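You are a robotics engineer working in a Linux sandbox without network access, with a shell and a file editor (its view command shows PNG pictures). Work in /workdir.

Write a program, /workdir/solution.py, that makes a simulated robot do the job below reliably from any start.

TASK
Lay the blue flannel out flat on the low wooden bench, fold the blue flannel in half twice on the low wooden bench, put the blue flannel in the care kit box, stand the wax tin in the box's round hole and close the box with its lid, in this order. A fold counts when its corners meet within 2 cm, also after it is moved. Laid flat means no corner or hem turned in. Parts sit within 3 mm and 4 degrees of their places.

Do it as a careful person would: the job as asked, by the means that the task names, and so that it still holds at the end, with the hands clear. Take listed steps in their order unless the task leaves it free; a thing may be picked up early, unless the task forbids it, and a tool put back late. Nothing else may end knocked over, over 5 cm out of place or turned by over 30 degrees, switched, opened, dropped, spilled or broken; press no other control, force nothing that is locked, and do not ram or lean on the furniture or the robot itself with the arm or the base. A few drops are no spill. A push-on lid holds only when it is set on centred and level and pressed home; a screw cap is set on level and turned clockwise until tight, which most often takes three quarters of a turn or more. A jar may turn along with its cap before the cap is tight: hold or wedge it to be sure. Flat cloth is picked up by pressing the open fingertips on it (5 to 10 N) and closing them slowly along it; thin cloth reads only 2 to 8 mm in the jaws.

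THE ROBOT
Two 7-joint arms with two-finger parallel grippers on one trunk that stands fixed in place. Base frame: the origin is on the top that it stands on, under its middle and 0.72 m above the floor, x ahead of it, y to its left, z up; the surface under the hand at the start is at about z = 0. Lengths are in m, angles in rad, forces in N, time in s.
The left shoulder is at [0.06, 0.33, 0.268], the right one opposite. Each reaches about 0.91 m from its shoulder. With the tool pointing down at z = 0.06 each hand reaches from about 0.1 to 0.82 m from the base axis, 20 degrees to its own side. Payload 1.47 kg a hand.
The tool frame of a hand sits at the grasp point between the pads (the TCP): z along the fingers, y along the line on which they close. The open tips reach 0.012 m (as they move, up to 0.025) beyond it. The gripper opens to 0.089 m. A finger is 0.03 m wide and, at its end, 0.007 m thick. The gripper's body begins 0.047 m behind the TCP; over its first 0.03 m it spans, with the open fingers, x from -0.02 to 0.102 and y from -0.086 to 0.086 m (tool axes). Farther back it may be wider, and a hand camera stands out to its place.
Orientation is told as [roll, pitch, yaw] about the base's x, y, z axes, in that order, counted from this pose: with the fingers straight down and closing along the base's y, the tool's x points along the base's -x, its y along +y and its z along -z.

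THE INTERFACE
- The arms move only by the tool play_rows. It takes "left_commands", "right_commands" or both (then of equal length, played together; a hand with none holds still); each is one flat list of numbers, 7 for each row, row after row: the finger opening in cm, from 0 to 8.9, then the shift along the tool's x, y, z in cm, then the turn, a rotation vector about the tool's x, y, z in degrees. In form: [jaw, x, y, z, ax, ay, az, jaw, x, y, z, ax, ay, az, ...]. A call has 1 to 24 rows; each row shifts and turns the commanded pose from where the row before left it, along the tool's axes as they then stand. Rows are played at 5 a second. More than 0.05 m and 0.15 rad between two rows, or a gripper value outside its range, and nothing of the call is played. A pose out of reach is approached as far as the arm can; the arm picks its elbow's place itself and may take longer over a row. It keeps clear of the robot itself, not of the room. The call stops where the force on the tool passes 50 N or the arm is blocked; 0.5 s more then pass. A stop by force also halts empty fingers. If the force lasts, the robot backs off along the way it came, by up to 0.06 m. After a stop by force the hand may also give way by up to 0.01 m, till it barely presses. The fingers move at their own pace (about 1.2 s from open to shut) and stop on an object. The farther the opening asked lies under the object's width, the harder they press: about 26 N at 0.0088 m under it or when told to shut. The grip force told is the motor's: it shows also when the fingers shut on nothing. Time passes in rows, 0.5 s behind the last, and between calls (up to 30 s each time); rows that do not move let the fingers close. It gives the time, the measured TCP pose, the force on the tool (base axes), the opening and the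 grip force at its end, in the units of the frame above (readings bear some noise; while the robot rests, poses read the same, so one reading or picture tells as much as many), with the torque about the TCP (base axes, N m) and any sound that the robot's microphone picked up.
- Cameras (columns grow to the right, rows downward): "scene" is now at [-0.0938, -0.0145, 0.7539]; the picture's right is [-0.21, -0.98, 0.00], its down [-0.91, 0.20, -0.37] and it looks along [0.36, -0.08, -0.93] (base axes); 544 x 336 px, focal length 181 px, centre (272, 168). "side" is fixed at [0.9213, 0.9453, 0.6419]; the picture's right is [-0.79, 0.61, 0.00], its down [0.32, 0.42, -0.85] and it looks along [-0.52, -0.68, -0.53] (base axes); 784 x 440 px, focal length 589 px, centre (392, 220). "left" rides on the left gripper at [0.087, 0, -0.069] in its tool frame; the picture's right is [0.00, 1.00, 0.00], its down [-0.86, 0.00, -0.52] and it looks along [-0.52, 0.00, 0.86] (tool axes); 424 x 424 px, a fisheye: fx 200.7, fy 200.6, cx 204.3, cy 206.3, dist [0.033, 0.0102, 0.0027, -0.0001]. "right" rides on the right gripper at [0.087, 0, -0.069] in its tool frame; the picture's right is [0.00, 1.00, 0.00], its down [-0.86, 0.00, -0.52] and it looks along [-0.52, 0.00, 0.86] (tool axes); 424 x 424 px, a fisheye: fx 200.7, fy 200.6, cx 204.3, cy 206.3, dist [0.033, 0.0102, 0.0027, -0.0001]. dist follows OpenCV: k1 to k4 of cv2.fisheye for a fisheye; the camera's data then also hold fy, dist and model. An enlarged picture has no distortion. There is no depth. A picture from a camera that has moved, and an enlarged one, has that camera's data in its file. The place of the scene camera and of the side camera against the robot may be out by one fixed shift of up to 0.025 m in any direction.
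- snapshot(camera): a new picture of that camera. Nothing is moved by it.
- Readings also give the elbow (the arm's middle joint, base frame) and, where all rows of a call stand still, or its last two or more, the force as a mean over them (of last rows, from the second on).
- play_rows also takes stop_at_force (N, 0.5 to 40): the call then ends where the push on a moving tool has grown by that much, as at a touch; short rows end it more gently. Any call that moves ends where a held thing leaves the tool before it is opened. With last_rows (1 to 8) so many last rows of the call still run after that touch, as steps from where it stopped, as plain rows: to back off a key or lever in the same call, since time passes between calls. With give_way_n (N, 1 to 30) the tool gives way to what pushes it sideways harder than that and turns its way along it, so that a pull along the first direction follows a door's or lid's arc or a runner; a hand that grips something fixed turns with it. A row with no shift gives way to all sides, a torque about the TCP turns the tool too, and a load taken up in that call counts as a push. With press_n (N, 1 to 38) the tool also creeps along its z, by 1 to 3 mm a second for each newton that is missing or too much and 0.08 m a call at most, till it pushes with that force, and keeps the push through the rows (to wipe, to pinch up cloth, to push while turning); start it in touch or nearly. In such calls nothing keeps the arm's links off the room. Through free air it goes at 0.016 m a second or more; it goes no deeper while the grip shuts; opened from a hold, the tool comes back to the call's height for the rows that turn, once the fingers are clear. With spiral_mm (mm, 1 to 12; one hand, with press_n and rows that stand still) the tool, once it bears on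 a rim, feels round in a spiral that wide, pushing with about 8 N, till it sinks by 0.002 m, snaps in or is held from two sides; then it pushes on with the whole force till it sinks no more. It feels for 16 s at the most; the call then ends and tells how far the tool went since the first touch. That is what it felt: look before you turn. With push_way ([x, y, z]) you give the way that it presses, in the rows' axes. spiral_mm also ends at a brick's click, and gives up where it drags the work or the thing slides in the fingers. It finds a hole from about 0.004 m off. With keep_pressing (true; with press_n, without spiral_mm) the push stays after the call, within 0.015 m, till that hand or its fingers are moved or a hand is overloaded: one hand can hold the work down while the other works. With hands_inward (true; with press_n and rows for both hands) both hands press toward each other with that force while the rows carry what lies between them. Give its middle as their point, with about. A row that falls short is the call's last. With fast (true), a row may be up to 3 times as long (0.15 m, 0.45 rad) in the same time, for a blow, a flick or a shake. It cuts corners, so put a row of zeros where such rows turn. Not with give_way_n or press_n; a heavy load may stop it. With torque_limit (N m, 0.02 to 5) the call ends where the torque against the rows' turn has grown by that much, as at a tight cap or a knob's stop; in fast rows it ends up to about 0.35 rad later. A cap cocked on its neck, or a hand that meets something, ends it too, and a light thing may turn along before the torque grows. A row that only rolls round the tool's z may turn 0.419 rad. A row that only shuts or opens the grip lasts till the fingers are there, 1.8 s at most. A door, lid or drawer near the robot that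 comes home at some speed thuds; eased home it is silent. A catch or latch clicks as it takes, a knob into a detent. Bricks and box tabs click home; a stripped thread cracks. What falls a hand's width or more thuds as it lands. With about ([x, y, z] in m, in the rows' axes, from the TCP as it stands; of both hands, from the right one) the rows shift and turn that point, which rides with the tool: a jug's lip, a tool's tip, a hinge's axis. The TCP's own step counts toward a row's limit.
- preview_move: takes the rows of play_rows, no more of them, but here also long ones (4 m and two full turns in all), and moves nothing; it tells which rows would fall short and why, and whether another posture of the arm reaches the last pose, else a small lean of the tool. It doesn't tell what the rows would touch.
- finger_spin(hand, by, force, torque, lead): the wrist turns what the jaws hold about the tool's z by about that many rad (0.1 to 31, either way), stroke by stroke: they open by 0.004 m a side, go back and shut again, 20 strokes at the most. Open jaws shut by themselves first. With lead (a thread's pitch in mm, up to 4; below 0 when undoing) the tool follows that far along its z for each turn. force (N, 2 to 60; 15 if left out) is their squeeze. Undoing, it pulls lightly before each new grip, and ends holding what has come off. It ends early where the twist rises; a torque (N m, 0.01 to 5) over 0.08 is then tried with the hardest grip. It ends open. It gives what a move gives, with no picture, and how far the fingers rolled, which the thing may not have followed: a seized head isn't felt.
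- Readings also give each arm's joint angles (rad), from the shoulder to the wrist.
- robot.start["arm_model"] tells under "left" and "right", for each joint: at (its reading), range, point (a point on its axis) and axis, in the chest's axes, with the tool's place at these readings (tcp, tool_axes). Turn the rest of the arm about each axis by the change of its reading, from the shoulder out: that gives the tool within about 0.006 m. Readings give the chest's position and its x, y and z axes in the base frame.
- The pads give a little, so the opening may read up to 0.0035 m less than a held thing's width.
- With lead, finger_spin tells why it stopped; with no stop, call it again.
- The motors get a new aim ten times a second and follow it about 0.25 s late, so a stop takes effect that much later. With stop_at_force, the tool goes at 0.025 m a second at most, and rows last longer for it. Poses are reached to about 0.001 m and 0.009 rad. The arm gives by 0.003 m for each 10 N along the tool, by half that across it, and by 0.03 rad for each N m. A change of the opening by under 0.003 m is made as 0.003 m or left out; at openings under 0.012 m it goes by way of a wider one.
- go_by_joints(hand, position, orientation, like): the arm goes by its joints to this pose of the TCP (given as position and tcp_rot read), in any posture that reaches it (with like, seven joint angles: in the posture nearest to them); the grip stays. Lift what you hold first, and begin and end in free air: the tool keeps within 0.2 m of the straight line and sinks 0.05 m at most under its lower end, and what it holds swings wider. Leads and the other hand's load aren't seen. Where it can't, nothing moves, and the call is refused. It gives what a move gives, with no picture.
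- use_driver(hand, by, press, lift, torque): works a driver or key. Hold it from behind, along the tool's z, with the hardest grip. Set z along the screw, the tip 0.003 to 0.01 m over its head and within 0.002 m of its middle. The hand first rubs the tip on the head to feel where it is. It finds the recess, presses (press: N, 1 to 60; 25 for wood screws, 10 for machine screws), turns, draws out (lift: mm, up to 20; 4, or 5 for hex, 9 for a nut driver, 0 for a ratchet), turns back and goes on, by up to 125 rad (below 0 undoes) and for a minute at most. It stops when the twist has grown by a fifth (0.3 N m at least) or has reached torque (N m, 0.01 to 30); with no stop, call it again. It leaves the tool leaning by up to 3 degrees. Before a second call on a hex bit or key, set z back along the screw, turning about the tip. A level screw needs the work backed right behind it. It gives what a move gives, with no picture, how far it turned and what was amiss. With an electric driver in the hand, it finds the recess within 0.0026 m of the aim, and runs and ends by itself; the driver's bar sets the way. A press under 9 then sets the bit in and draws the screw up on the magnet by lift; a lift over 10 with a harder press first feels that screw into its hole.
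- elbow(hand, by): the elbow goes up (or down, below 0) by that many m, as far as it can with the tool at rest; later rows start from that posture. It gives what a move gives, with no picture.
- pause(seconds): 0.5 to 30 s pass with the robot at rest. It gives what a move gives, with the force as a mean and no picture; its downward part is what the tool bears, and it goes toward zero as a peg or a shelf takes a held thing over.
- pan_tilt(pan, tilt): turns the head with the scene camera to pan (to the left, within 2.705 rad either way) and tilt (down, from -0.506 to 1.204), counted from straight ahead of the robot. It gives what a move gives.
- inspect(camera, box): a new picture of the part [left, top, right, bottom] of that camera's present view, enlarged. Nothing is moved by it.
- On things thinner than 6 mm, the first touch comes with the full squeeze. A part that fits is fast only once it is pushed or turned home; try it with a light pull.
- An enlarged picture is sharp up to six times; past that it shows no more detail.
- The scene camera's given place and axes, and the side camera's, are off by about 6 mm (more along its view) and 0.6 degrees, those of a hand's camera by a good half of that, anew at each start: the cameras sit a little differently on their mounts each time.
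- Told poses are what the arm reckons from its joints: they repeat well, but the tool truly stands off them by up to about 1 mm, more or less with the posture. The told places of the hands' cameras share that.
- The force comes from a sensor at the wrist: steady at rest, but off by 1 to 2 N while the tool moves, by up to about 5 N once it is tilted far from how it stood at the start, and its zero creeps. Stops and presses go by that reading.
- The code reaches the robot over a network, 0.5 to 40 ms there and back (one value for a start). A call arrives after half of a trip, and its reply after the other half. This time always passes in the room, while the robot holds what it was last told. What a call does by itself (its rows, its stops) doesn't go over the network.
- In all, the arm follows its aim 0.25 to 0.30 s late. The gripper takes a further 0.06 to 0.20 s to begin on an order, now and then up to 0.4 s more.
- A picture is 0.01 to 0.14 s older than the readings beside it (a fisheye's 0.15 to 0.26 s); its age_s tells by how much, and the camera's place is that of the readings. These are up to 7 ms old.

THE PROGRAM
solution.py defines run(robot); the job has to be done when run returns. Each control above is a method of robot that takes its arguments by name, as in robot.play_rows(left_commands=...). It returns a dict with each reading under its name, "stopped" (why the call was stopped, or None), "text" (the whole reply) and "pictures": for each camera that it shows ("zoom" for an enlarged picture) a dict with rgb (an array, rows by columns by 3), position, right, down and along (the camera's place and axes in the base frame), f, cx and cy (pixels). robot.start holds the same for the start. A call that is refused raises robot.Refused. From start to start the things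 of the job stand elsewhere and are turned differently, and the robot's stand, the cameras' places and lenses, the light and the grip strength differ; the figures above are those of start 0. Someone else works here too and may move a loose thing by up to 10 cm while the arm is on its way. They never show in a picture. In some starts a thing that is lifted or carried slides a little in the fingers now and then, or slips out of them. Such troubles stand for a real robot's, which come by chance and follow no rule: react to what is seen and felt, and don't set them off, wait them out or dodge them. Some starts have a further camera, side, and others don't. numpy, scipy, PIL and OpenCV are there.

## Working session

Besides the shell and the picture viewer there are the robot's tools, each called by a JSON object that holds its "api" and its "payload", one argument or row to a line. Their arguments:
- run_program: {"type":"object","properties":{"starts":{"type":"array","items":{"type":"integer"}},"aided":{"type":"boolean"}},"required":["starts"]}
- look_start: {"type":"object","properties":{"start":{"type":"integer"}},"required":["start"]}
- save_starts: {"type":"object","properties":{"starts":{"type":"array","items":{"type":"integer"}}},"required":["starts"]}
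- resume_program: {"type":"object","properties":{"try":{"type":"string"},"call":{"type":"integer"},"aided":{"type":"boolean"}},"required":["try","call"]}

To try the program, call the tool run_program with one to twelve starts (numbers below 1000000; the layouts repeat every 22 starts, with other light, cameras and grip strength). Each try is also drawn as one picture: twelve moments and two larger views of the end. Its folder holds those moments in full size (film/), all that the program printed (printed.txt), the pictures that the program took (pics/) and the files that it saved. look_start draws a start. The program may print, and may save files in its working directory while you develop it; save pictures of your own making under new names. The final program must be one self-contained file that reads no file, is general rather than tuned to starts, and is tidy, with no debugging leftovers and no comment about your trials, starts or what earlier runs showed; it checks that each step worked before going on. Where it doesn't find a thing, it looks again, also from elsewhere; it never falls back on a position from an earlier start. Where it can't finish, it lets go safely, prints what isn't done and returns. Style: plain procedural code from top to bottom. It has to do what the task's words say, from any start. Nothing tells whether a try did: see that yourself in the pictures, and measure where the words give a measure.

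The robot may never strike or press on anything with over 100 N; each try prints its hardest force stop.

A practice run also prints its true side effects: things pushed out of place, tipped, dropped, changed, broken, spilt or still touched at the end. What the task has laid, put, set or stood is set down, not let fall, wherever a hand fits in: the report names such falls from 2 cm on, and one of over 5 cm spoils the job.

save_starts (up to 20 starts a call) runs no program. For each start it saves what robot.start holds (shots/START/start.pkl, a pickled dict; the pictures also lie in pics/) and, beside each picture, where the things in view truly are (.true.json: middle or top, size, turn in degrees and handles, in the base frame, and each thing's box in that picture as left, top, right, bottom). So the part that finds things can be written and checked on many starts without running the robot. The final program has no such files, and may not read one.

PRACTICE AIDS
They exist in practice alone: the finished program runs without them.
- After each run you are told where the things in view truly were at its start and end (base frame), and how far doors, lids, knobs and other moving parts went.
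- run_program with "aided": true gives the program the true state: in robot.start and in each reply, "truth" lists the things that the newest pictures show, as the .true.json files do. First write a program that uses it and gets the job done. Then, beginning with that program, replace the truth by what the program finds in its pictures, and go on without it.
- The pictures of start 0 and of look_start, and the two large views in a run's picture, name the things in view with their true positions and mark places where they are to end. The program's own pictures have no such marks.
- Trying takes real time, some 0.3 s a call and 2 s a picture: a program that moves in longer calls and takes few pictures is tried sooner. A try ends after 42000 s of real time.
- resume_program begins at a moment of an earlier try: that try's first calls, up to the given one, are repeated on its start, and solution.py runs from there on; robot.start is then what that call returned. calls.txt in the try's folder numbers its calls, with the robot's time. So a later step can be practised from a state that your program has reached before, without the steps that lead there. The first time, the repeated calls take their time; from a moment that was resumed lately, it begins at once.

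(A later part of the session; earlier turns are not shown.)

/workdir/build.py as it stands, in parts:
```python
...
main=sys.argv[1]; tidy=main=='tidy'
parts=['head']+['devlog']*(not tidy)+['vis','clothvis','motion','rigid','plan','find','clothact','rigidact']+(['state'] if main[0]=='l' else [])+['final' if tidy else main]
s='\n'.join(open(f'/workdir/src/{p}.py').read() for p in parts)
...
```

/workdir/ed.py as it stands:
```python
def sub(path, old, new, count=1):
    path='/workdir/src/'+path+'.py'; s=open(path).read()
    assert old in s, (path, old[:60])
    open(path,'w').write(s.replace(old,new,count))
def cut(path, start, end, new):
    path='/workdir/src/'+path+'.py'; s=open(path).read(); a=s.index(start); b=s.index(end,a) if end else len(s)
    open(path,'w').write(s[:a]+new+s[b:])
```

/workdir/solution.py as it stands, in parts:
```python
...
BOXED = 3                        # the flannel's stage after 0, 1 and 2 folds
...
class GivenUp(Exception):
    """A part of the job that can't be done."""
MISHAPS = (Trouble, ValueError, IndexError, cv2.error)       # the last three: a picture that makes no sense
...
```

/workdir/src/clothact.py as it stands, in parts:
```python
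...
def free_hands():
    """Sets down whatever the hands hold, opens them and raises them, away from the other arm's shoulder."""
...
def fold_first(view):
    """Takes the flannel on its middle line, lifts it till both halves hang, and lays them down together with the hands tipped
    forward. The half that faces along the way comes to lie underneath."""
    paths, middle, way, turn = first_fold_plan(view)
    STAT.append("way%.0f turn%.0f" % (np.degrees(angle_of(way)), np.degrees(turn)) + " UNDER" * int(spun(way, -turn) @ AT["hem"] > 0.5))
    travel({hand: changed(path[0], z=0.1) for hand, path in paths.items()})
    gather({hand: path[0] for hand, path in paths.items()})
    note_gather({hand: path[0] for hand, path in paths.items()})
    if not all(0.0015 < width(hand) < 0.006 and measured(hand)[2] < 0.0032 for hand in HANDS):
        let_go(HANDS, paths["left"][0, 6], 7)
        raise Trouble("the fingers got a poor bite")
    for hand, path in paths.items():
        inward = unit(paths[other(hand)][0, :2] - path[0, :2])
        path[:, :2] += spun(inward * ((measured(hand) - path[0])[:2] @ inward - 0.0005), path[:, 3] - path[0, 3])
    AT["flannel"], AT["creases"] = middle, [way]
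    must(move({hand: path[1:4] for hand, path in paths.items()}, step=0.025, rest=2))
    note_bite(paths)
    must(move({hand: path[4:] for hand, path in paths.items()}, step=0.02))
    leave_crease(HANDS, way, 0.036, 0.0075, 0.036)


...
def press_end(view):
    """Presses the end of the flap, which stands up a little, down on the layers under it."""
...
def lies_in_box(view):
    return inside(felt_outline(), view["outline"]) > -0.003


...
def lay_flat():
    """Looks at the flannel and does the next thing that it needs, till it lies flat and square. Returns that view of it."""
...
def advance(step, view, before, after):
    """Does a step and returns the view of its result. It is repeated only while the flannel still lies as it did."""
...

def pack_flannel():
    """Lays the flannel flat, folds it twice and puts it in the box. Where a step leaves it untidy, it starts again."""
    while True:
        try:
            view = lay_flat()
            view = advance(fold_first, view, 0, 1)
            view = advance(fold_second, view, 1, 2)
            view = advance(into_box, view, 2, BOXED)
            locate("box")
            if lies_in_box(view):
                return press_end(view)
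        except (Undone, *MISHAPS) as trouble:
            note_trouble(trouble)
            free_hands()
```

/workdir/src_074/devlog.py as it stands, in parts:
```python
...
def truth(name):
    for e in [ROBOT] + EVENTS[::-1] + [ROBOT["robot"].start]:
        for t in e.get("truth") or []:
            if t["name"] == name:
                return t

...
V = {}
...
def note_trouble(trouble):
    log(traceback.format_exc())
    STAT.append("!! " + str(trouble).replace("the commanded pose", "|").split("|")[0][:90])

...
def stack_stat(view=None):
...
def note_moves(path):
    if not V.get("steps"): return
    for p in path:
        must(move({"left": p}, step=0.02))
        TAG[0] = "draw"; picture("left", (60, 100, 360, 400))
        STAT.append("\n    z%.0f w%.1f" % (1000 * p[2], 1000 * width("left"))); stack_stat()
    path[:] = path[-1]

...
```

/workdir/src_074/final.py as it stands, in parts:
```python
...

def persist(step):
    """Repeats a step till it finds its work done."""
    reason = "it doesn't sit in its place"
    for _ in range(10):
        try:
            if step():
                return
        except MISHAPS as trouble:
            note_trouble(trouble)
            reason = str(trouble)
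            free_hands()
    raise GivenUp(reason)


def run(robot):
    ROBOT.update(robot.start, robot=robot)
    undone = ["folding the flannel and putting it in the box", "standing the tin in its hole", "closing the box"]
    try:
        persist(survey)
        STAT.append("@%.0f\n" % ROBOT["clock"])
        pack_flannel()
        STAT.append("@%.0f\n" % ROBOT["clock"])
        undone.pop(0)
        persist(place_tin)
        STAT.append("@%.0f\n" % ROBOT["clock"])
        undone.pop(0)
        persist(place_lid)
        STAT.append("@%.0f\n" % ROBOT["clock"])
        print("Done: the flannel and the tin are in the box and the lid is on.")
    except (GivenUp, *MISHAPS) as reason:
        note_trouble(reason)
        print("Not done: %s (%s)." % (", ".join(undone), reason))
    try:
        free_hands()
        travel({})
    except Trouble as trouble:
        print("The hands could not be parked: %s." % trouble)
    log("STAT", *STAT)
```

```bash
cd /workdir; cat src/motion.py
```

```text
# ---------------------------------------------------------------- moving
# A pose is [x, y, z, yaw, lean x, lean y, opening]: the place of the shut fingertips, the unwrapped turn about the
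# vertical, a lean as a level rotation vector, and the finger opening.

STILL = np.array([0.003, 0.003, 0.003, 0.02, 0.02, 0.02])


def call(name, **arguments):
    try:
        reply = getattr(ROBOT["robot"], name)(**arguments)
    except ROBOT["robot"].Refused as refusal:
        raise Trouble("refused: %s" % refusal)
    ROBOT.update(reply)
    note_call(name)
    return reply


def other(hand):
    return HANDS[hand == "left"]


def heading(angle):
    return np.stack([np.cos(angle), np.sin(angle)], -1)


def angle_of(v):
    return np.arctan2(v[..., 1], v[..., 0])


def wrap(angle, period=2 * np.pi):
    return (angle + period / 2) % period - period / 2


def left_of(v):
    return np.stack([-v[..., 1], v[..., 0]], -1)


def pose(xy, z, yaw, jaw, toward=(0.0, 0.0)):
    """toward: the level direction that the wrist leans to, as long as the lean in rad."""
    xy, toward = np.asarray(xy, float), np.asarray(toward)
    return np.stack(np.broadcast_arrays(xy[..., 0], xy[..., 1], z, yaw, -toward[..., 1], toward[..., 0], jaw), -1)


def toward_of(p):
    return -left_of(p[..., 4:6])


def tool_axes(p):
    return (Rot.from_rotvec([p[4], p[5], 0]) * Rot.from_euler("z", p[3])).as_matrix() @ FINGERS_DOWN


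def pose_of(tip, axes, about, jaw):
    """The pose of fingertips with these tool axes, its yaw within half a turn of about."""
    lean = np.cross([0, 0, 1.0], -axes[:, 2])
    lean = unit(lean) * np.arctan2(np.linalg.norm(lean), -axes[2, 2])
    upright = Rot.from_rotvec(-lean).as_matrix() @ axes @ FINGERS_DOWN
    return np.r_[tip, about + wrap(angle_of(upright[:2, 0]) - about), lean[:2], jaw]


def measured(hand):
    axes = Rot.from_euler("xyz", ROBOT[hand + "_tcp_rot"]).as_matrix() @ FINGERS_DOWN
    tip = np.array(ROBOT[hand + "_position"]) + TIP * axes[:, 2]
    wrist = ROBOT[hand + "_joint angles"][6] * (1 if hand == "left" else -1)
    return pose_of(tip, axes, angle_of(tip[:2] - SHOULDER[hand]) - np.pi + wrist, JAW[hand])


def width(hand):
    return ROBOT[hand + "_grip_width"]


def holds(hand):
    return JAW[hand] == 0 and width(hand) > 0.0008


def must(stopped):
    if stopped:
        raise Trouble(stopped)


def changed(p, xy=None, z=None, yaw=None, jaw=None, toward=None):
    return pose(p[:2] if xy is None else xy, p[2] if z is None else z, p[3] if yaw is None else yaw,
                p[6] if jaw is None else jaw, toward_of(p) if toward is None else toward)


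def play(tracks, **options):
    """Plays rows of poses, one list for each hand that moves."""
    rows = {}
    for hand, track in tracks.items():
        track = [measured(hand)] + list(track)
        axes = [tool_axes(p) for p in track]
        tcp = [p[:3] - TIP * a[:, 2] for p, a in zip(track, axes)]
        rows[hand] = [[np.clip(track[k + 1][6], 0, OPEN) * 100, *(axes[k].T @ (tcp[k + 1] - tcp[k]) * 100),
                       *Rot.from_matrix(axes[k].T @ axes[k + 1]).as_rotvec(degrees=True)] for k in range(len(track) - 1)]
    for first in range(0, len(rows[hand]), 24):
        part = {hand: np.round(r[first:first + 24], 4) for hand, r in rows.items()}
        reply = call("play_rows", **{hand + "_commands": r.ravel().tolist() for hand, r in part.items()}, **options)
        JAW.update({hand: r[-1, 0] / 100 for hand, r in part.items()})
        if reply["stopped"]:
            log("stopped", reply["stopped"])
            return reply["stopped"]
    for hand, track in tracks.items():
        if np.linalg.norm((measured(hand) - track[-1])[:3]) > 0.012 and "press_n" not in options:
            log("fell short", hand, track[-1], reply["text"])
            return "the %s hand fell short" % hand
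    return None


def move(paths, step=0.04, turn=0.13, jaw_step=1.0, rest=0, **options):
    """Moves one hand or both through the given poses in straight lines; tells why it was stopped, if it was."""
    paths = {hand: np.vstack([measured(hand), path]) for hand, path in paths.items()}
    tracks = {hand: [] for hand in paths}
    steps = np.broadcast_to(step, len(next(iter(paths.values()))) - 1)
    for k, length in enumerate(steps):
        count = 1
        for path in paths.values():
            d = path[k + 1] - path[k]
            count = max(count, np.linalg.norm(d[:3]) / length, np.linalg.norm(d[3:6]) / turn, abs(d[6]) / jaw_step)
        count = int(np.ceil(count - 1e-6))
        for hand, path in paths.items():
            tracks[hand] += list(np.linspace(path[k], path[k + 1], count + 1)[1:])
    return play({hand: track + track[-1:] * rest for hand, track in tracks.items()}, **options)


def segment_gap(a, b, c, d):
    """Distance between the segments ab and cd; below zero where they cross."""
    def to_segment(p, s, t):
        along = np.clip(((p - s) * (t - s)).sum(-1) / (((t - s) ** 2).sum(-1) + 1e-12), 0, 1)
        return np.linalg.norm(p - s - along[..., None] * (t - s), axis=-1)
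    gap = np.minimum(np.minimum(to_segment(a, c, d), to_segment(b, c, d)), np.minimum(to_segment(c, a, b), to_segment(d, a, b)))
    crossing = (cross(b - a, c - a) * cross(b - a, d - a) < 0) & (cross(d - c, a - c) * cross(d - c, b - c) < 0)
    return np.where(crossing, -gap, gap)


def reach_room(hand, xy, leaning=0.0):
    """How far inside its working range a hand is at this place: upright, or reaching that much farther by leaning."""
    out, from_other = (np.linalg.norm(xy - SHOULDER[side], axis=-1) for side in (hand, other(hand)))
    return np.min([0.71 + leaning - out, out - 0.25, from_other + leaning / 2 - 0.19, np.linalg.norm(xy, axis=-1) - 0.16], 0)


def pair_room(left, right):
    apart = segment_gap(SHOULDER["left"], left, SHOULDER["right"], right) - 0.10
    return np.minimum(np.minimum(reach_room("left", left), reach_room("right", right)), apart)


def hand_balls(hand, p):
    """Balls that enclose a hand and its forearm: centres and radii."""
    linkage = 0.025 + p[6] / 2
    local = np.array([[0, 0, -0.015, 0.02], [0, linkage, -0.06, 0.02], [0, -linkage, -0.06, 0.02], [0, 0.02, -0.1, 0.04],
                      [0, -0.02, -0.1, 0.04], [0, 0.02, -0.14, 0.04], [0, -0.02, -0.14, 0.04], [0, 0, -0.2, 0.047], [0, 0, -0.26, 0.05],
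                      [0.094, 0, -0.11, 0.025], [0.06, 0, -0.135, 0.015], [-0.036, 0, -0.125, 0.023]])
    centres = p[:3] + local[:, :3] @ tool_axes(p).T
    back = np.r_[SHOULDER[hand], 0.55] - centres[8]
    forearm = centres[8] + np.outer([0.076, 0.15, 0.22, 0.29], unit(back))
    return np.vstack([centres, forearm]), np.r_[local[:, 3], [0.058] * 4]


def hands_gap(left, right):
    (a, ra), (b, rb) = hand_balls("left", left), hand_balls("right", right)
    return (np.linalg.norm(a[:, None] - b[None], axis=-1) - ra[:, None] - rb[None]).min()


def way_gap(left, right):
    """The least gap between the hands along two paths that are followed together."""
    return min(hands_gap(a, b) for k in range(len(left) - 1)
               for a, b in zip(np.linspace(left[k], left[k + 1], 9), np.linspace(right[k], right[k + 1], 9)))


def wrist_turn(hand, p):
    """About how far the last joint is turned from its middle in a pose."""
    out = p[..., :2] - SHOULDER[hand]
    return p[..., 3] - angle_of(out) + np.pi - 1.6 * cross(out, toward_of(p)) / np.linalg.norm(out, axis=-1)


def wrist_room(hand, path):
    """How far the wrist stays from the ends of its turn along a path."""
    return 3.05 - np.abs(wrist_turn(hand, np.asarray(path))).max()


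def leaned(hand, p):
    """The pose with the wrist leaned as far as it has to be: toward a shoulder that is far off, away from the other arm's."""
    out, from_other = p[:2] - SHOULDER[hand], p[:2] - SHOULDER[other(hand)]
    short = np.linalg.norm(out) - (0.056 + np.sqrt(0.649**2 - (p[2] + 0.004) ** 2))
    for way, lean in ((-unit(out), min(short / 0.24, 0.6)), (unit(from_other), min(5 * (0.21 - np.linalg.norm(from_other)), 0.3))):
        if lean > 0:
            p = changed(p, toward=toward_of(p) + way * max(lean - toward_of(p) @ way, 0))
    return p


def within_reach(hand, p):
    wrist = p[:3] - 0.325 * tool_axes(p)[:, 2]
    return np.hypot(np.linalg.norm(wrist[:2] - SHOULDER[hand]) - 0.076, wrist[2] - 0.321) < 0.645


def turned(path, by):
    return np.asarray(path) + [0, 0, 0, by, 0, 0, 0]


def best_turn(hand, path, period=np.pi):
    """The path with the hand turned by whole periods so that the wrist has room and least to turn."""
    now = measured(hand)[3]
    choices = [turned(path, k * period) for k in range(-8, 9)]
    return min(choices, key=lambda c: abs(np.atleast_2d(c)[0, 3] - now) - 30 * min(wrist_room(hand, c) - 0.4, 0))


def best_turns(paths):
    """As best_turn for two hands, which also have to keep clear of each other; None where they can't. A hand that holds
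    something stays turned as it is."""
    choices = {hand: [c for c in (turned(paths[hand], k * np.pi) for k in ([0] if holds(hand) else range(-5, 6))) if wrist_room(hand, c) > 0.1]
               for hand in HANDS}
    best, least = None, np.inf
    for left, right in product(choices["left"], choices["right"]):
        gap = way_gap(left, right)
        cost = -300 * min(gap - 0.025, 0) + sum(abs(c[0, 3] - measured(hand)[3]) - 20 * min(wrist_room(hand, c) - 0.4, 0)
                                                for hand, c in zip(HANDS, (left, right)))
        if gap > 0.004 and cost < least:
            best, least = {"left": left, "right": right}, cost
    return best


def within_turn(hand, xy, yaw):
    toward = angle_of(xy - SHOULDER[hand])
    return np.clip(yaw, toward - 5.6, toward - 0.65)


def parked(hand):
    xy, now = SHOULDER[hand] + 0.33 * heading(-0.6 if hand == "right" else 0.45), measured(hand)
    return pose(xy, 0.2, within_turn(hand, xy, now[3]), now[6])


def arc(hand, start, end):
    """About the poses that a hand passes when its joints turn evenly from one pose to the other."""
    path, out = np.linspace(start, end, 12), np.array([start[:2], end[:2]]) - SHOULDER[hand]
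    path[:, :2] = SHOULDER[hand] + np.linspace(*np.linalg.norm(out, axis=1), 12)[:, None] * heading(np.linspace(*angle_of(out), 12))
    return path


def go(hand, p):
    """Brings a hand to a pose by its joints, with the elbow above the line from the shoulder to the hand."""
    if (np.abs(p - measured(hand))[:6] < STILL).all() and abs(ROBOT[hand + "_joint angles"][2]) < 0.2:
        return
    axes, out, sign = tool_axes(p), angle_of(p[:2] - SHOULDER[hand]), -1 if hand == "left" else 1
    try:
        stopped = call("go_by_joints", hand=hand, position=(p[:3] - TIP * axes[:, 2]).tolist(),
                       orientation=Rot.from_matrix(axes @ FINGERS_DOWN).as_euler("xyz").tolist(),
                       like=[sign * out, 0.1, 0, 2.1, 0, 0.9, sign * (out - p[3] - np.pi)])["stopped"]
    except Trouble as refusal:
        log("refused", hand, p, refusal)
        STAT.append("refused")
        stopped = move({hand: arc(hand, measured(hand), changed(p, jaw=JAW[hand]))[1:]})
    if stopped:
        raise Trouble("the %s hand was stopped on its way: %s" % (hand, stopped))


def route_gap(route):
    """The least gap between the hands when they go to these poses one after the other."""
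    at, least = {hand: measured(hand) for hand in HANDS}, np.inf
    for hand, goal in route:
        for at[hand] in arc(hand, at[hand], goal)[1:]:
            least = min(least, hands_gap(at["left"], at["right"]))
    return least


def travel(goals):
    """Brings hands to new poses, well above the bench and clear of each other. An empty hand that has no goal steps aside."""
    goals = {**{hand: parked(hand) for hand in HANDS if not holds(hand)}, **goals}
    legs, aside = list(goals.items()), [(hand, parked(hand)) for hand in goals]
    routes = [before + after for before in ([], aside[:1], aside[1:], aside, aside[::-1]) for after in (legs, legs[::-1])]
    now = {hand: measured(hand) for hand in HANDS}
    last = hands_gap(*({**now, **goals}[hand] for hand in HANDS))
    route = max(routes, key=lambda route: min(route_gap(route), 0.03, last - 0.002))
    if route_gap(route) < min(0.0, hands_gap(now["left"], now["right"]) - 0.002):
        raise Trouble("the hands would meet")
    for hand, goal in route:
        go(hand, goal)


def picture(camera, box=None):
    reply = call("snapshot", camera=camera) if box is None else call("inspect", camera=camera, box=[int(v) for v in box])
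    pic = dict(reply["pictures"][camera if box is None else "zoom"], camera=camera)
    note_picture(pic)
    return pic


def enlarged(pic, points):
    """A new, enlarged picture of the part of a camera's present view that holds these points."""
    uv = project(pic, points)
    size = np.clip(np.ptp(uv, axis=0).max(), 72, 420)
    corner = np.clip((uv.min(0) + uv.max(0) - size) / 2, 0, 423 - size)
    return picture(pic["camera"], [*corner, *(corner.astype(int) + int(size))])


def look_pose(hand, xy, height, yaw, ahead=None, aside=0.0):
    """The pose that holds the hand's camera at this height with the place that far ahead of it and to its left, or as near
    to that as the robot's own body allows."""
    ahead = 0.13 * height if ahead is None else ahead
    xy = xy + (0.087 - ahead) * heading(yaw) - aside * left_of(heading(yaw))
    for post, least in ((np.zeros(2), 0.17), (SHOULDER[other(hand)], 0.23), (SHOULDER[hand], 0.25)):
        xy = post + unit(xy - post) * max(np.linalg.norm(xy - post), least)
    return leaned(hand, pose(xy, height - 0.094, within_turn(hand, xy, yaw), OPEN))


def look_from(hand, p):
    travel({hand: p})
    play({hand: [changed(measured(hand), jaw=OPEN)]})
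    return picture(hand)


def look_down(xy, height, yaw=None, **offsets):
    """A picture from the left hand above a place."""
    xy = np.asarray(xy, float)[:2]
    yaw = within_turn("left", xy, measured("left")[3] if yaw is None else yaw)
    return look_from("left", look_pose("left", xy, height, yaw, **offsets))
```

```bash
cd /workdir; cat > /tmp/e.py <<'E'
from ed import sub,cut
cut('clothact','def pack_flannel():','XXXX','') if 0 else None
s=open('src/clothact.py').read()
s=s[:s.index('def pack_flannel():')]+'''def persist(step, *arguments):
    """Repeats a step till it finds its work done."""
    reason = "it doesn't sit in its place"
    for _ in range(10):
        try:
            if step(*arguments):
                return
        except MISHAPS as trouble:
            note_trouble(trouble)
            reason = str(trouble)
            free_hands()
    raise GivenUp(reason)


def pack_flannel():
    """Lays the flannel flat, folds it twice and puts it in the box. Where a step leaves it untidy, it starts again."""
    while True:
        try:
            view = lay_flat()
            view = advance(fold_first, view, 0, 1)
            view = advance(fold_second, view, 1, 2)
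            view = advance(into_box, view, 2, BOXED)
            persist(locate, "box")
            if lies_in_box(view):
                break
        except (Undone, *MISHAPS) as trouble:
            note_trouble(trouble)
            free_hands()
    try:
        press_end(view)
    except MISHAPS as trouble:
        note_trouble(trouble)
        free_hands()
'''
open('src/clothact.py','w').write(s)
cut('final','def persist(step):','def run(robot)','')
sub('final','''        persist(place_tin)
''','''        persist(place_tin)
        stack_stat()
''')
sub('devlog','V = {}','V = {"steps": 1}')
s=open('src/devlog.py').read().replace('if not V.get("steps"): return','if not V.get("steps") or not truth("blue flannel"): return'); open('src/devlog.py','w').write(s)
E
PYTHONPATH=. python3 /tmp/e.py; cat src/final.py | head -8; python3 build.py tidy 520 && cp solution.py /tmp/tidy.py && python3 - <<'E'
import ast,re
s=open('/tmp/tidy.py').read(); t=ast.parse(s)
names=[n.name for n in t.body if isinstance(n,(ast.FunctionDef,ast.ClassDef))]+[x.id for n in t.body if isinstance(n,ast.Assign) for tg in n.targets for x in ast.walk(tg) if isinstance(x,ast.Name)]+[a.asname or a.name for n in t.body if isinstance(n,(ast.Import,ast.ImportFrom)) for a in n.names]
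print('unused',[n for n in names if len(re.findall(r'\b%s\b'%n,s))<2]); print(len(s.splitlines()),'lines')
import builtins
defined=set(names)|set(dir(builtins))
for f in t.body:
    if isinstance(f,ast.FunctionDef):
        loc={x.id for x in ast.walk(f) if isinstance(x,ast.Name) and isinstance(x.ctx,ast.Store)}|{a.arg for x in ast.walk(f) if isinstance(x,ast.arguments) for a in x.args+x.kwonlyargs+[v for v in (x.vararg,x.kwarg) if v]}|{x.name for x in ast.walk(f) if isinstance(x,(ast.FunctionDef,ast.ExceptHandler))}
        used={x.id for x in ast.walk(f) if isinstance(x,ast.Name) and isinstance(x.ctx,ast.Load)}
        if used-loc-defined: print(f.name,'undefined',used-loc-defined)
        un={n for n in loc-used-{f.name,'_',None}}
        if un: print(f.name,'unused local',un)
E
python3 build.py final 520; head -20 mock.py; timeout 300 python3 mock.py 1 | tail -5
```

```text
# ---------------------------------------------------------------- the job

def run(robot):
    ROBOT.update(robot.start, robot=robot)
    undone = ["folding the flannel and putting it in the box", "standing the tin in its hole", "closing the box"]
    try:
        persist(survey)
        STAT.append("@%.0f\n" % ROBOT["clock"])
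unused []
2020 lines
fit_lid unused local {'eye'}
fold_first unused local {'turn'}
"""Kinematic stand-in for the robot with a crude renderer: lets all code paths run and checks row limits."""
import sys,pickle,numpy as np,glob,json,os,cv2
from scipy.spatial.transform import Rotation as Rot
R0=np.diag([-1.,1,-1])
rng=np.random.default_rng(0)
TEX=1+0.12*cv2.GaussianBlur(rng.normal(size=(1600,1600)),(0,0),2)*5
def H(a): return np.array([np.cos(a),np.sin(a)])
def rect(c,yaw,a,b): u,v=H(yaw)*a/2,H(yaw+np.pi/2)*b/2; return np.array([u+v,v-u,-u-v,u-v])+c[:2]
class Mock:
    class Refused(Exception): pass
    def __init__(s,i):
        s.start=pickle.load(open(f'/workdir/shots/{i}/start.pkl','rb')); th={}
        for f in glob.glob(f'/workdir/shots/{i}/pics/*.true.json'):
            for t in json.load(open(f))['things']: th[t['name']]=t
        s.r={k:v for k,v in s.start.items() if k!='pictures'}
        s.box=np.r_[np.array(th['care kit box inside']['top'][:2])+[-.0248,.0248],np.pi/4,0]
        s.lid=np.r_[th['maple box lid']['centre'][:2],np.radians(th['maple box lid']['yaw']),0]; s.tin=np.r_[th['red wax tin']['centre'][:2],0,0]
        oc=np.array(th['blue flannel']['own_corners'])[:,:2]; d=oc[2]-oc[3]; n=np.array([d[1],-d[0]])/np.linalg.norm(d)*0.13
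        s.cloth=np.array([oc[3]+n,oc[2]+n,oc[2],oc[3]]); s.own=None; s.held=None; s.cam=s.start['pictures']['left']; s.tell(); s.start['truth']=s.r['truth']; s.start['pictures']={}
    def tell(s):
 205s s3 a0.24 [150 150 150 150] o0.99 z10: L145 0(-75 75 z0) 1(75 75 z0) 2(75 -75 z0) 3(-75 -75 z0) 
    pressed w4.0 top10 0(-75 75 z0) 1(75 75 z0) 2(75 -75 z0) 3(-75 -75 z0) @215
 l51.0 held x0.4 z-13.0 s1.16/1.49 touch-0.0 top18.0 tin off1.4 0(-75 75 z0) 1(75 75 z0) 2(75 -75 z0) 3(-75 -75 z0) @247
 lid z10.4 t0.1 l20.0 held x-0.1 z0.1 a0.0 s1.00 touch0.0 lid z48.3 t0.1 top48.0 pressed48.0 @286
```

```bash
cd /workdir; sed -i 's/    paths, middle, way, turn = first_fold_plan(view)/    paths, middle, way, _ = first_fold_plan(view)/; /STAT.append("way%.0f turn%.0f"/d' src/clothact.py; grep -n "eye" src/rigid.py | head; python3 build.py final 520; cp -r src src_075
```

```text
163:    thing's axes, for a camera's eye in those axes; the rows of free are the changes allowed. Returns the place and the share of the edges in view that agree."""
166:        local, normals, eyes, ways, in_view = [], [], [], [], 0
168:            origin, eye = placed(place, [0, 0, 0]), frame(pic)[0]
169:            axes = placed(place, np.eye(3)) - origin
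170:            points, outward = edges(axes @ (eye - origin))
174:            eyes, ways = eyes + [eye] * use.sum(), ways + list(rays(pic, pixels[use])[1])
180:            axes = placed(trial, np.eye(3)) - placed(trial, [0, 0, 0])
181:            gap, way = (np.array(eyes) - placed(trial, local)) @ axes.T, np.array(ways) @ axes.T
193:def hollow(edges, eye, depth):
194:    """The edges of a hollow where its floor meets the walls that the eye sees, and along the top of the others."""
```

{"api": "run_program", "payload": {
  "starts": [199,200,201,204,205,206,208,210,211,213,214,218],
  "aided": true
}}

```text
start 199: the program ran to its end; ended at 509 s after 329 calls; force stops 0; side effects: none; picture: runs/075_start199/film.png
truly, at the start (base frame, m): blue flannel middle [0.445, 0.057, 0.017], its own corners [[0.433, -0.042, 0.017], [0.512, 0.041, 0.001], [0.443, 0.183, 0.001], [0.349, 0.013, 0.002]], 29% lying open; low wooden bench top [0.297, 0.17, 0.0], turned 45.0 degrees; care kit box inside top [0.711, 0.23, 0.005], turned 45.0 degrees; red wax tin middle [0.124, -0.018, 0.016], turned 48.0 degrees; maple box lid middle [0.24, -0.173, 0.018], turned -57.0 degrees; care kit box middle [0.686, 0.254, 0.022], turned 45.0 degrees; order board middle [0.325, 0.141, -0.14], turned 45.0 degrees
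truly, at the end (base frame, m): blue flannel middle [0.721, 0.21, 0.01], its own corners [[0.622, 0.188, 0.006], [0.639, 0.212, 0.015], [0.626, 0.185, 0.022], [0.622, 0.189, 0.008]], 26% lying open; low wooden bench top [0.297, 0.17, 0.0], turned 45.0 degrees; care kit box inside top [0.717, 0.221, 0.005], turned 45.0 degrees; red wax tin middle [0.619, 0.315, 0.021], turned 30.0 degrees; maple box lid middle [0.692, 0.244, 0.056], turned 45.0 degrees; care kit box middle [0.692, 0.245, 0.022], turned 45.0 degrees
Done: the flannel and the tin are in the box and the lid is on.

start 200: the program ran to its end; ended at 437 s after 294 calls; force stops 0; side effects: none; picture: runs/075_start200/film.png
truly, at the start (base frame, m): blue flannel middle [0.432, 0.044, 0.019], its own corners [[0.438, -0.043, 0.002], [0.503, 0.033, 0.002], [0.438, 0.136, 0.011], [0.352, -0.022, 0.003]], 28% lying open; low wooden bench top [0.297, 0.17, 0.0], turned 45.0 degrees; care kit box inside top [0.711, 0.23, 0.005], turned 45.0 degrees; red wax tin middle [0.129, -0.005, 0.016], turned 31.0 degrees; maple box lid middle [0.242, -0.192, 0.018], turned -38.0 degrees; care kit box middle [0.686, 0.254, 0.022], turned 45.0 degrees
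truly, at the end (base frame, m): blue flannel middle [0.715, 0.229, 0.009], its own corners [[0.614, 0.221, 0.006], [0.629, 0.229, 0.022], [0.615, 0.216, 0.022], [0.615, 0.222, 0.01]], 26% lying open; low wooden bench top [0.297, 0.17, 0.0], turned 45.0 degrees; care kit box inside top [0.709, 0.228, 0.005], turned 46.0 degrees; red wax tin middle [0.612, 0.324, 0.021], turned -10.0 degrees; maple box lid middle [0.684, 0.253, 0.056], turned 46.0 degrees; care kit box middle [0.684, 0.253, 0.022], turned 46.0 degrees
Done: the flannel and the tin are in the box and the lid is on.

start 201: the program ran to its end; ended at 446 s after 309 calls; force stops 0; side effects: none; picture: runs/075_start201/film.png
truly, at the start (base frame, m): blue flannel middle [0.4, 0.069, 0.018], its own corners [[0.364, 0.0, 0.001], [0.463, 0.044, 0.002], [0.459, 0.157, 0.008], [0.289, 0.061, 0.003]], 29% lying open; low wooden bench top [0.297, 0.17, 0.0], turned 45.0 degrees; care kit box inside top [0.711, 0.23, 0.005], turned 45.0 degrees; red wax tin middle [0.145, -0.007, 0.016], turned 48.0 degrees; maple box lid middle [0.27, -0.169, 0.018], turned 124.0 degrees
truly, at the end (base frame, m): blue flannel middle [0.711, 0.229, 0.009], its own corners [[0.61, 0.227, 0.006], [0.618, 0.226, 0.017], [0.613, 0.218, 0.02], [0.612, 0.227, 0.009]], 26% lying open; low wooden bench top [0.297, 0.17, 0.0], turned 45.0 degrees; care kit box inside top [0.709, 0.229, 0.005], turned 45.0 degrees; red wax tin middle [0.613, 0.322, 0.021], turned 2.0 degrees; maple box lid middle [0.684, 0.253, 0.056], turned -135.0 degrees; care kit box middle [0.684, 0.253, 0.022], turned 45.0 degrees
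Done: the flannel and the tin are in the box and the lid is on.

start 204: the program ran to its end; ended at 484 s after 334 calls; force stops 0; side effects: none; picture: runs/075_start204/film.png
truly, at the start (base frame, m): blue flannel middle [0.403, 0.004, 0.016], its own corners [[0.372, -0.074, 0.001], [0.463, -0.011, 0.002], [0.434, 0.118, 0.001], [0.284, -0.06, 0.001]], 35% lying open; low wooden bench top [0.332, 0.134, 0.0], turned 45.0 degrees; care kit box inside top [0.746, 0.194, 0.005], turned 45.0 degrees; red wax tin middle [0.157, -0.056, 0.016], turned 46.0 degrees; maple box lid middle [0.31, -0.206, 0.019], turned 157.0 degrees; care kit box middle [0.721, 0.219, 0.022], turned 45.0 degrees
truly, at the end (base frame, m): blue flannel middle [0.747, 0.19, 0.01], its own corners [[0.646, 0.185, 0.007], [0.658, 0.189, 0.02], [0.651, 0.177, 0.021], [0.645, 0.185, 0.009]], 26% lying open; low wooden bench top [0.332, 0.134, 0.0], turned 45.0 degrees; care kit box inside top [0.746, 0.194, 0.005], turned 45.0 degrees; red wax tin middle [0.651, 0.291, 0.021], turned 0.0 degrees; maple box lid middle [0.722, 0.219, 0.056], turned -135.0 degrees
Done: the flannel and the tin are in the box and the lid is on.

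start 205: the program ran to its end; ended at 419 s after 279 calls; force stops 0; side effects: none; picture: runs/075_start205/film.png
truly, at the start (base frame, m): blue flannel middle [0.428, 0.034, 0.019], its own corners [[0.406, -0.042, 0.001], [0.485, 0.033, 0.002], [0.453, 0.134, 0.003], [0.337, -0.018, 0.003]], 28% lying open; low wooden bench top [0.297, 0.17, 0.0], turned 45.0 degrees; care kit box inside top [0.711, 0.23, 0.005], turned 45.0 degrees; red wax tin middle [0.124, -0.022, 0.016], turned 55.0 degrees; maple box lid middle [0.24, -0.205, 0.018], turned 54.0 degrees; care kit box middle [0.686, 0.254, 0.022], turned 45.0 degrees
truly, at the end (base frame, m): blue flannel middle [0.715, 0.236, 0.01], its own corners [[0.616, 0.228, 0.006], [0.621, 0.233, 0.017], [0.617, 0.235, 0.017], [0.618, 0.23, 0.009]], 25% lying open; low wooden bench top [0.297, 0.17, 0.0], turned 45.0 degrees; care kit box inside top [0.711, 0.23, 0.005], turned 45.0 degrees; red wax tin middle [0.615, 0.326, 0.021], turned -37.0 degrees; maple box lid middle [0.687, 0.254, 0.056], turned 45.0 degrees; care kit box middle [0.686, 0.255, 0.022], turned 45.0 degrees
Done: the flannel and the tin are in the box and the lid is on.

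start 206: the program ran to its end; ended at 372 s after 256 calls; force stops 0; side effects: none; picture: runs/075_start206/film.png
truly, at the start (base frame, m): blue flannel middle [0.428, 0.118, 0.017], its own corners [[0.395, 0.039, 0.005], [0.496, 0.082, 0.002], [0.485, 0.217, 0.001], [0.314, 0.088, 0.004]], 33% lying open; low wooden bench top [0.297, 0.17, 0.0], turned 45.0 degrees; care kit box inside top [0.711, 0.23, 0.005], turned 45.0 degrees; red wax tin middle [0.125, -0.038, 0.016], turned 53.0 degrees; maple box lid middle [0.244, -0.195, 0.018], turned -40.0 degrees
truly, at the end (base frame, m): blue flannel middle [0.716, 0.234, 0.01], its own corners [[0.618, 0.231, 0.006], [0.617, 0.232, 0.017], [0.614, 0.229, 0.017], [0.622, 0.236, 0.01]], 26% lying open; low wooden bench top [0.297, 0.17, 0.0], turned 45.0 degrees; care kit box inside top [0.711, 0.23, 0.005], turned 45.0 degrees; red wax tin middle [0.617, 0.325, 0.021], turned 27.0 degrees; maple box lid middle [0.686, 0.254, 0.056], turned 45.0 degrees; care kit box middle [0.686, 0.254, 0.022], turned 45.0 degrees
Done: the flannel and the tin are in the box and the lid is on.

start 208: the program ran to its end; ended at 502 s after 336 calls; force stops 0; side effects: none; picture: runs/075_start208/film.png
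truly, at the start (base frame, m): blue flannel middle [0.425, 0.058, 0.017], its own corners [[0.41, -0.025, 0.001], [0.492, 0.045, 0.002], [0.458, 0.158, 0.017], [0.316, -0.005, 0.004]], 32% lying open; low wooden bench top [0.297, 0.099, 0.0], turned 45.0 degrees; care kit box inside top [0.711, 0.159, 0.005], turned 45.0 degrees; red wax tin middle [0.132, -0.084, 0.016], turned 35.0 degrees; maple box lid middle [0.3, -0.265, 0.018], turned 140.0 degrees; care kit box middle [0.686, 0.184, 0.022], turned 45.0 degrees
truly, at the end (base frame, m): blue flannel middle [0.713, 0.164, 0.009], its own corners [[0.613, 0.163, 0.006], [0.626, 0.168, 0.021], [0.616, 0.158, 0.02], [0.615, 0.163, 0.008]], 26% lying open; low wooden bench top [0.297, 0.099, 0.0], turned 45.0 degrees; care kit box inside top [0.709, 0.158, 0.005], turned 45.0 degrees; red wax tin middle [0.613, 0.254, 0.021], turned -2.0 degrees; maple box lid middle [0.685, 0.183, 0.056], turned -135.0 degrees
Done: the flannel and the tin are in the box and the lid is on.

start 210: the program ran to its end; ended at 563 s after 365 calls; force stops 0; side effects: none; picture: runs/075_start210/film.png
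truly, at the start (base frame, m): blue flannel middle [0.47, 0.024, 0.017], its own corners [[0.439, -0.069, 0.006], [0.533, -0.004, 0.002], [0.523, 0.118, 0.016], [0.35, -0.02, 0.002]], 34% lying open; low wooden bench top [0.332, 0.134, 0.0], turned 45.0 degrees; care kit box inside top [0.746, 0.194, 0.005], turned 45.0 degrees; red wax tin middle [0.159, -0.041, 0.016], turned 52.0 degrees; maple box lid middle [0.28, -0.232, 0.018], turned -58.0 degrees
truly, at the end (base frame, m): blue flannel middle [0.757, 0.201, 0.011], its own corners [[0.666, 0.193, 0.006], [0.661, 0.18, 0.018], [0.658, 0.178, 0.017], [0.663, 0.197, 0.006]], 26% lying open; low wooden bench top [0.332, 0.134, 0.0], turned 45.0 degrees; care kit box inside top [0.748, 0.194, 0.005], turned 45.0 degrees; red wax tin middle [0.652, 0.289, 0.021], turned -21.0 degrees; maple box lid middle [0.724, 0.218, 0.056], turned -135.0 degrees
Done: the flannel and the tin are in the box and the lid is on.

start 211: the program ran to its end; ended at 397 s after 265 calls; force stops 0; side effects: none; picture: runs/075_start211/film.png
truly, at the start (base frame, m): blue flannel middle [0.359, 0.099, 0.017], its own corners [[0.329, 0.005, 0.008], [0.42, 0.082, 0.002], [0.388, 0.195, 0.003], [0.251, 0.062, 0.002]], 28% lying open; low wooden bench top [0.297, 0.17, 0.0], turned 45.0 degrees; care kit box inside top [0.711, 0.23, 0.005], turned 45.0 degrees; red wax tin middle [0.126, -0.011, 0.016], turned 74.0 degrees; maple box lid middle [0.22, -0.223, 0.018], turned 43.0 degrees; care kit box middle [0.686, 0.254, 0.022], turned 45.0 degrees
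truly, at the end (base frame, m): blue flannel middle [0.717, 0.232, 0.009], its own corners [[0.616, 0.229, 0.006], [0.626, 0.219, 0.017], [0.621, 0.214, 0.019], [0.617, 0.227, 0.008]], 26% lying open; low wooden bench top [0.297, 0.17, 0.0], turned 45.0 degrees; care kit box inside top [0.713, 0.226, 0.005], turned 45.0 degrees; red wax tin middle [0.618, 0.32, 0.021], turned 30.0 degrees; maple box lid middle [0.688, 0.251, 0.056], turned 45.0 degrees; care kit box middle [0.689, 0.251, 0.022], turned 45.0 degrees
Done: the flannel and the tin are in the box and the lid is on.

start 213: the program ran to its end; ended at 470 s after 327 calls; force stops 0; side effects: none; picture: runs/075_start213/film.png
truly, at the start (base frame, m): blue flannel middle [0.386, 0.048, 0.017], its own corners [[0.338, -0.012, 0.004], [0.444, 0.015, 0.002], [0.451, 0.122, 0.014], [0.267, 0.028, 0.005]], 29% lying open; low wooden bench top [0.297, 0.17, 0.0], turned 45.0 degrees; care kit box inside top [0.711, 0.23, 0.005], turned 45.0 degrees; red wax tin middle [0.126, -0.04, 0.016], turned 70.0 degrees; maple box lid middle [0.284, -0.179, 0.018], turned 112.0 degrees; care kit box middle [0.686, 0.254, 0.022], turned 45.0 degrees
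truly, at the end (base frame, m): blue flannel middle [0.714, 0.232, 0.01], its own corners [[0.615, 0.229, 0.006], [0.621, 0.231, 0.015], [0.616, 0.224, 0.019], [0.617, 0.23, 0.01]], 26% lying open; low wooden bench top [0.297, 0.17, 0.0], turned 45.0 degrees; care kit box inside top [0.711, 0.23, 0.005], turned 45.0 degrees; red wax tin middle [0.616, 0.325, 0.021], turned 43.0 degrees; maple box lid middle [0.686, 0.253, 0.056], turned 45.0 degrees; care kit box middle [0.686, 0.254, 0.022], turned 45.0 degrees
Done: the flannel and the tin are in the box and the lid is on.

start 214: the program ran to its end; ended at 425 s after 286 calls; force stops 0; side effects: none; picture: runs/075_start214/film.png
truly, at the start (base frame, m): blue flannel middle [0.466, 0.123, 0.018], its own corners [[0.442, 0.03, 0.017], [0.528, 0.11, 0.002], [0.445, 0.237, 0.001], [0.373, 0.084, 0.002]], 25% lying open; low wooden bench top [0.297, 0.17, 0.0], turned 45.0 degrees; care kit box inside top [0.711, 0.23, 0.005], turned 45.0 degrees; red wax tin middle [0.122, -0.017, 0.016], turned 72.0 degrees; maple box lid middle [0.218, -0.18, 0.018], turned 143.0 degrees
truly, at the end (base frame, m): blue flannel middle [0.711, 0.232, 0.009], its own corners [[0.612, 0.23, 0.006], [0.618, 0.229, 0.019], [0.611, 0.227, 0.021], [0.61, 0.23, 0.009]], 25% lying open; low wooden bench top [0.297, 0.17, 0.0], turned 45.0 degrees; care kit box inside top [0.711, 0.229, 0.005], turned 45.0 degrees; red wax tin middle [0.616, 0.324, 0.021], turned 62.0 degrees; maple box lid middle [0.686, 0.255, 0.056], turned -135.0 degrees; care kit box middle [0.686, 0.254, 0.022], turned 45.0 degrees
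Done: the flannel and the tin are in the box and the lid is on.

start 218: the program ran to its end; ended at 416 s after 276 calls; force stops 0; side effects: none; picture: runs/075_start218/film.png
truly, at the start (base frame, m): blue flannel middle [0.401, -0.029, 0.021], its own corners [[0.386, -0.108, 0.004], [0.452, -0.028, 0.002], [0.402, 0.101, 0.001], [0.32, -0.087, 0.003]], 32% lying open; low wooden bench top [0.297, 0.099, 0.0], turned 45.0 degrees; care kit box inside top [0.711, 0.159, 0.005], turned 45.0 degrees; red wax tin middle [0.13, -0.08, 0.016], turned 69.0 degrees; maple box lid middle [0.244, -0.212, 0.018], turned -50.0 degrees; care kit box middle [0.686, 0.184, 0.022], turned 45.0 degrees
truly, at the end (base frame, m): blue flannel middle [0.716, 0.16, 0.009], its own corners [[0.616, 0.155, 0.006], [0.622, 0.159, 0.016], [0.617, 0.151, 0.019], [0.617, 0.155, 0.008]], 26% lying open; low wooden bench top [0.297, 0.099, 0.0], turned 45.0 degrees; care kit box inside top [0.714, 0.159, 0.005], turned 44.0 degrees; red wax tin middle [0.62, 0.254, 0.021], turned 60.0 degrees; maple box lid middle [0.69, 0.185, 0.056], turned -135.0 degrees
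Done: the flannel and the tin are in the box and the lid is on.
```

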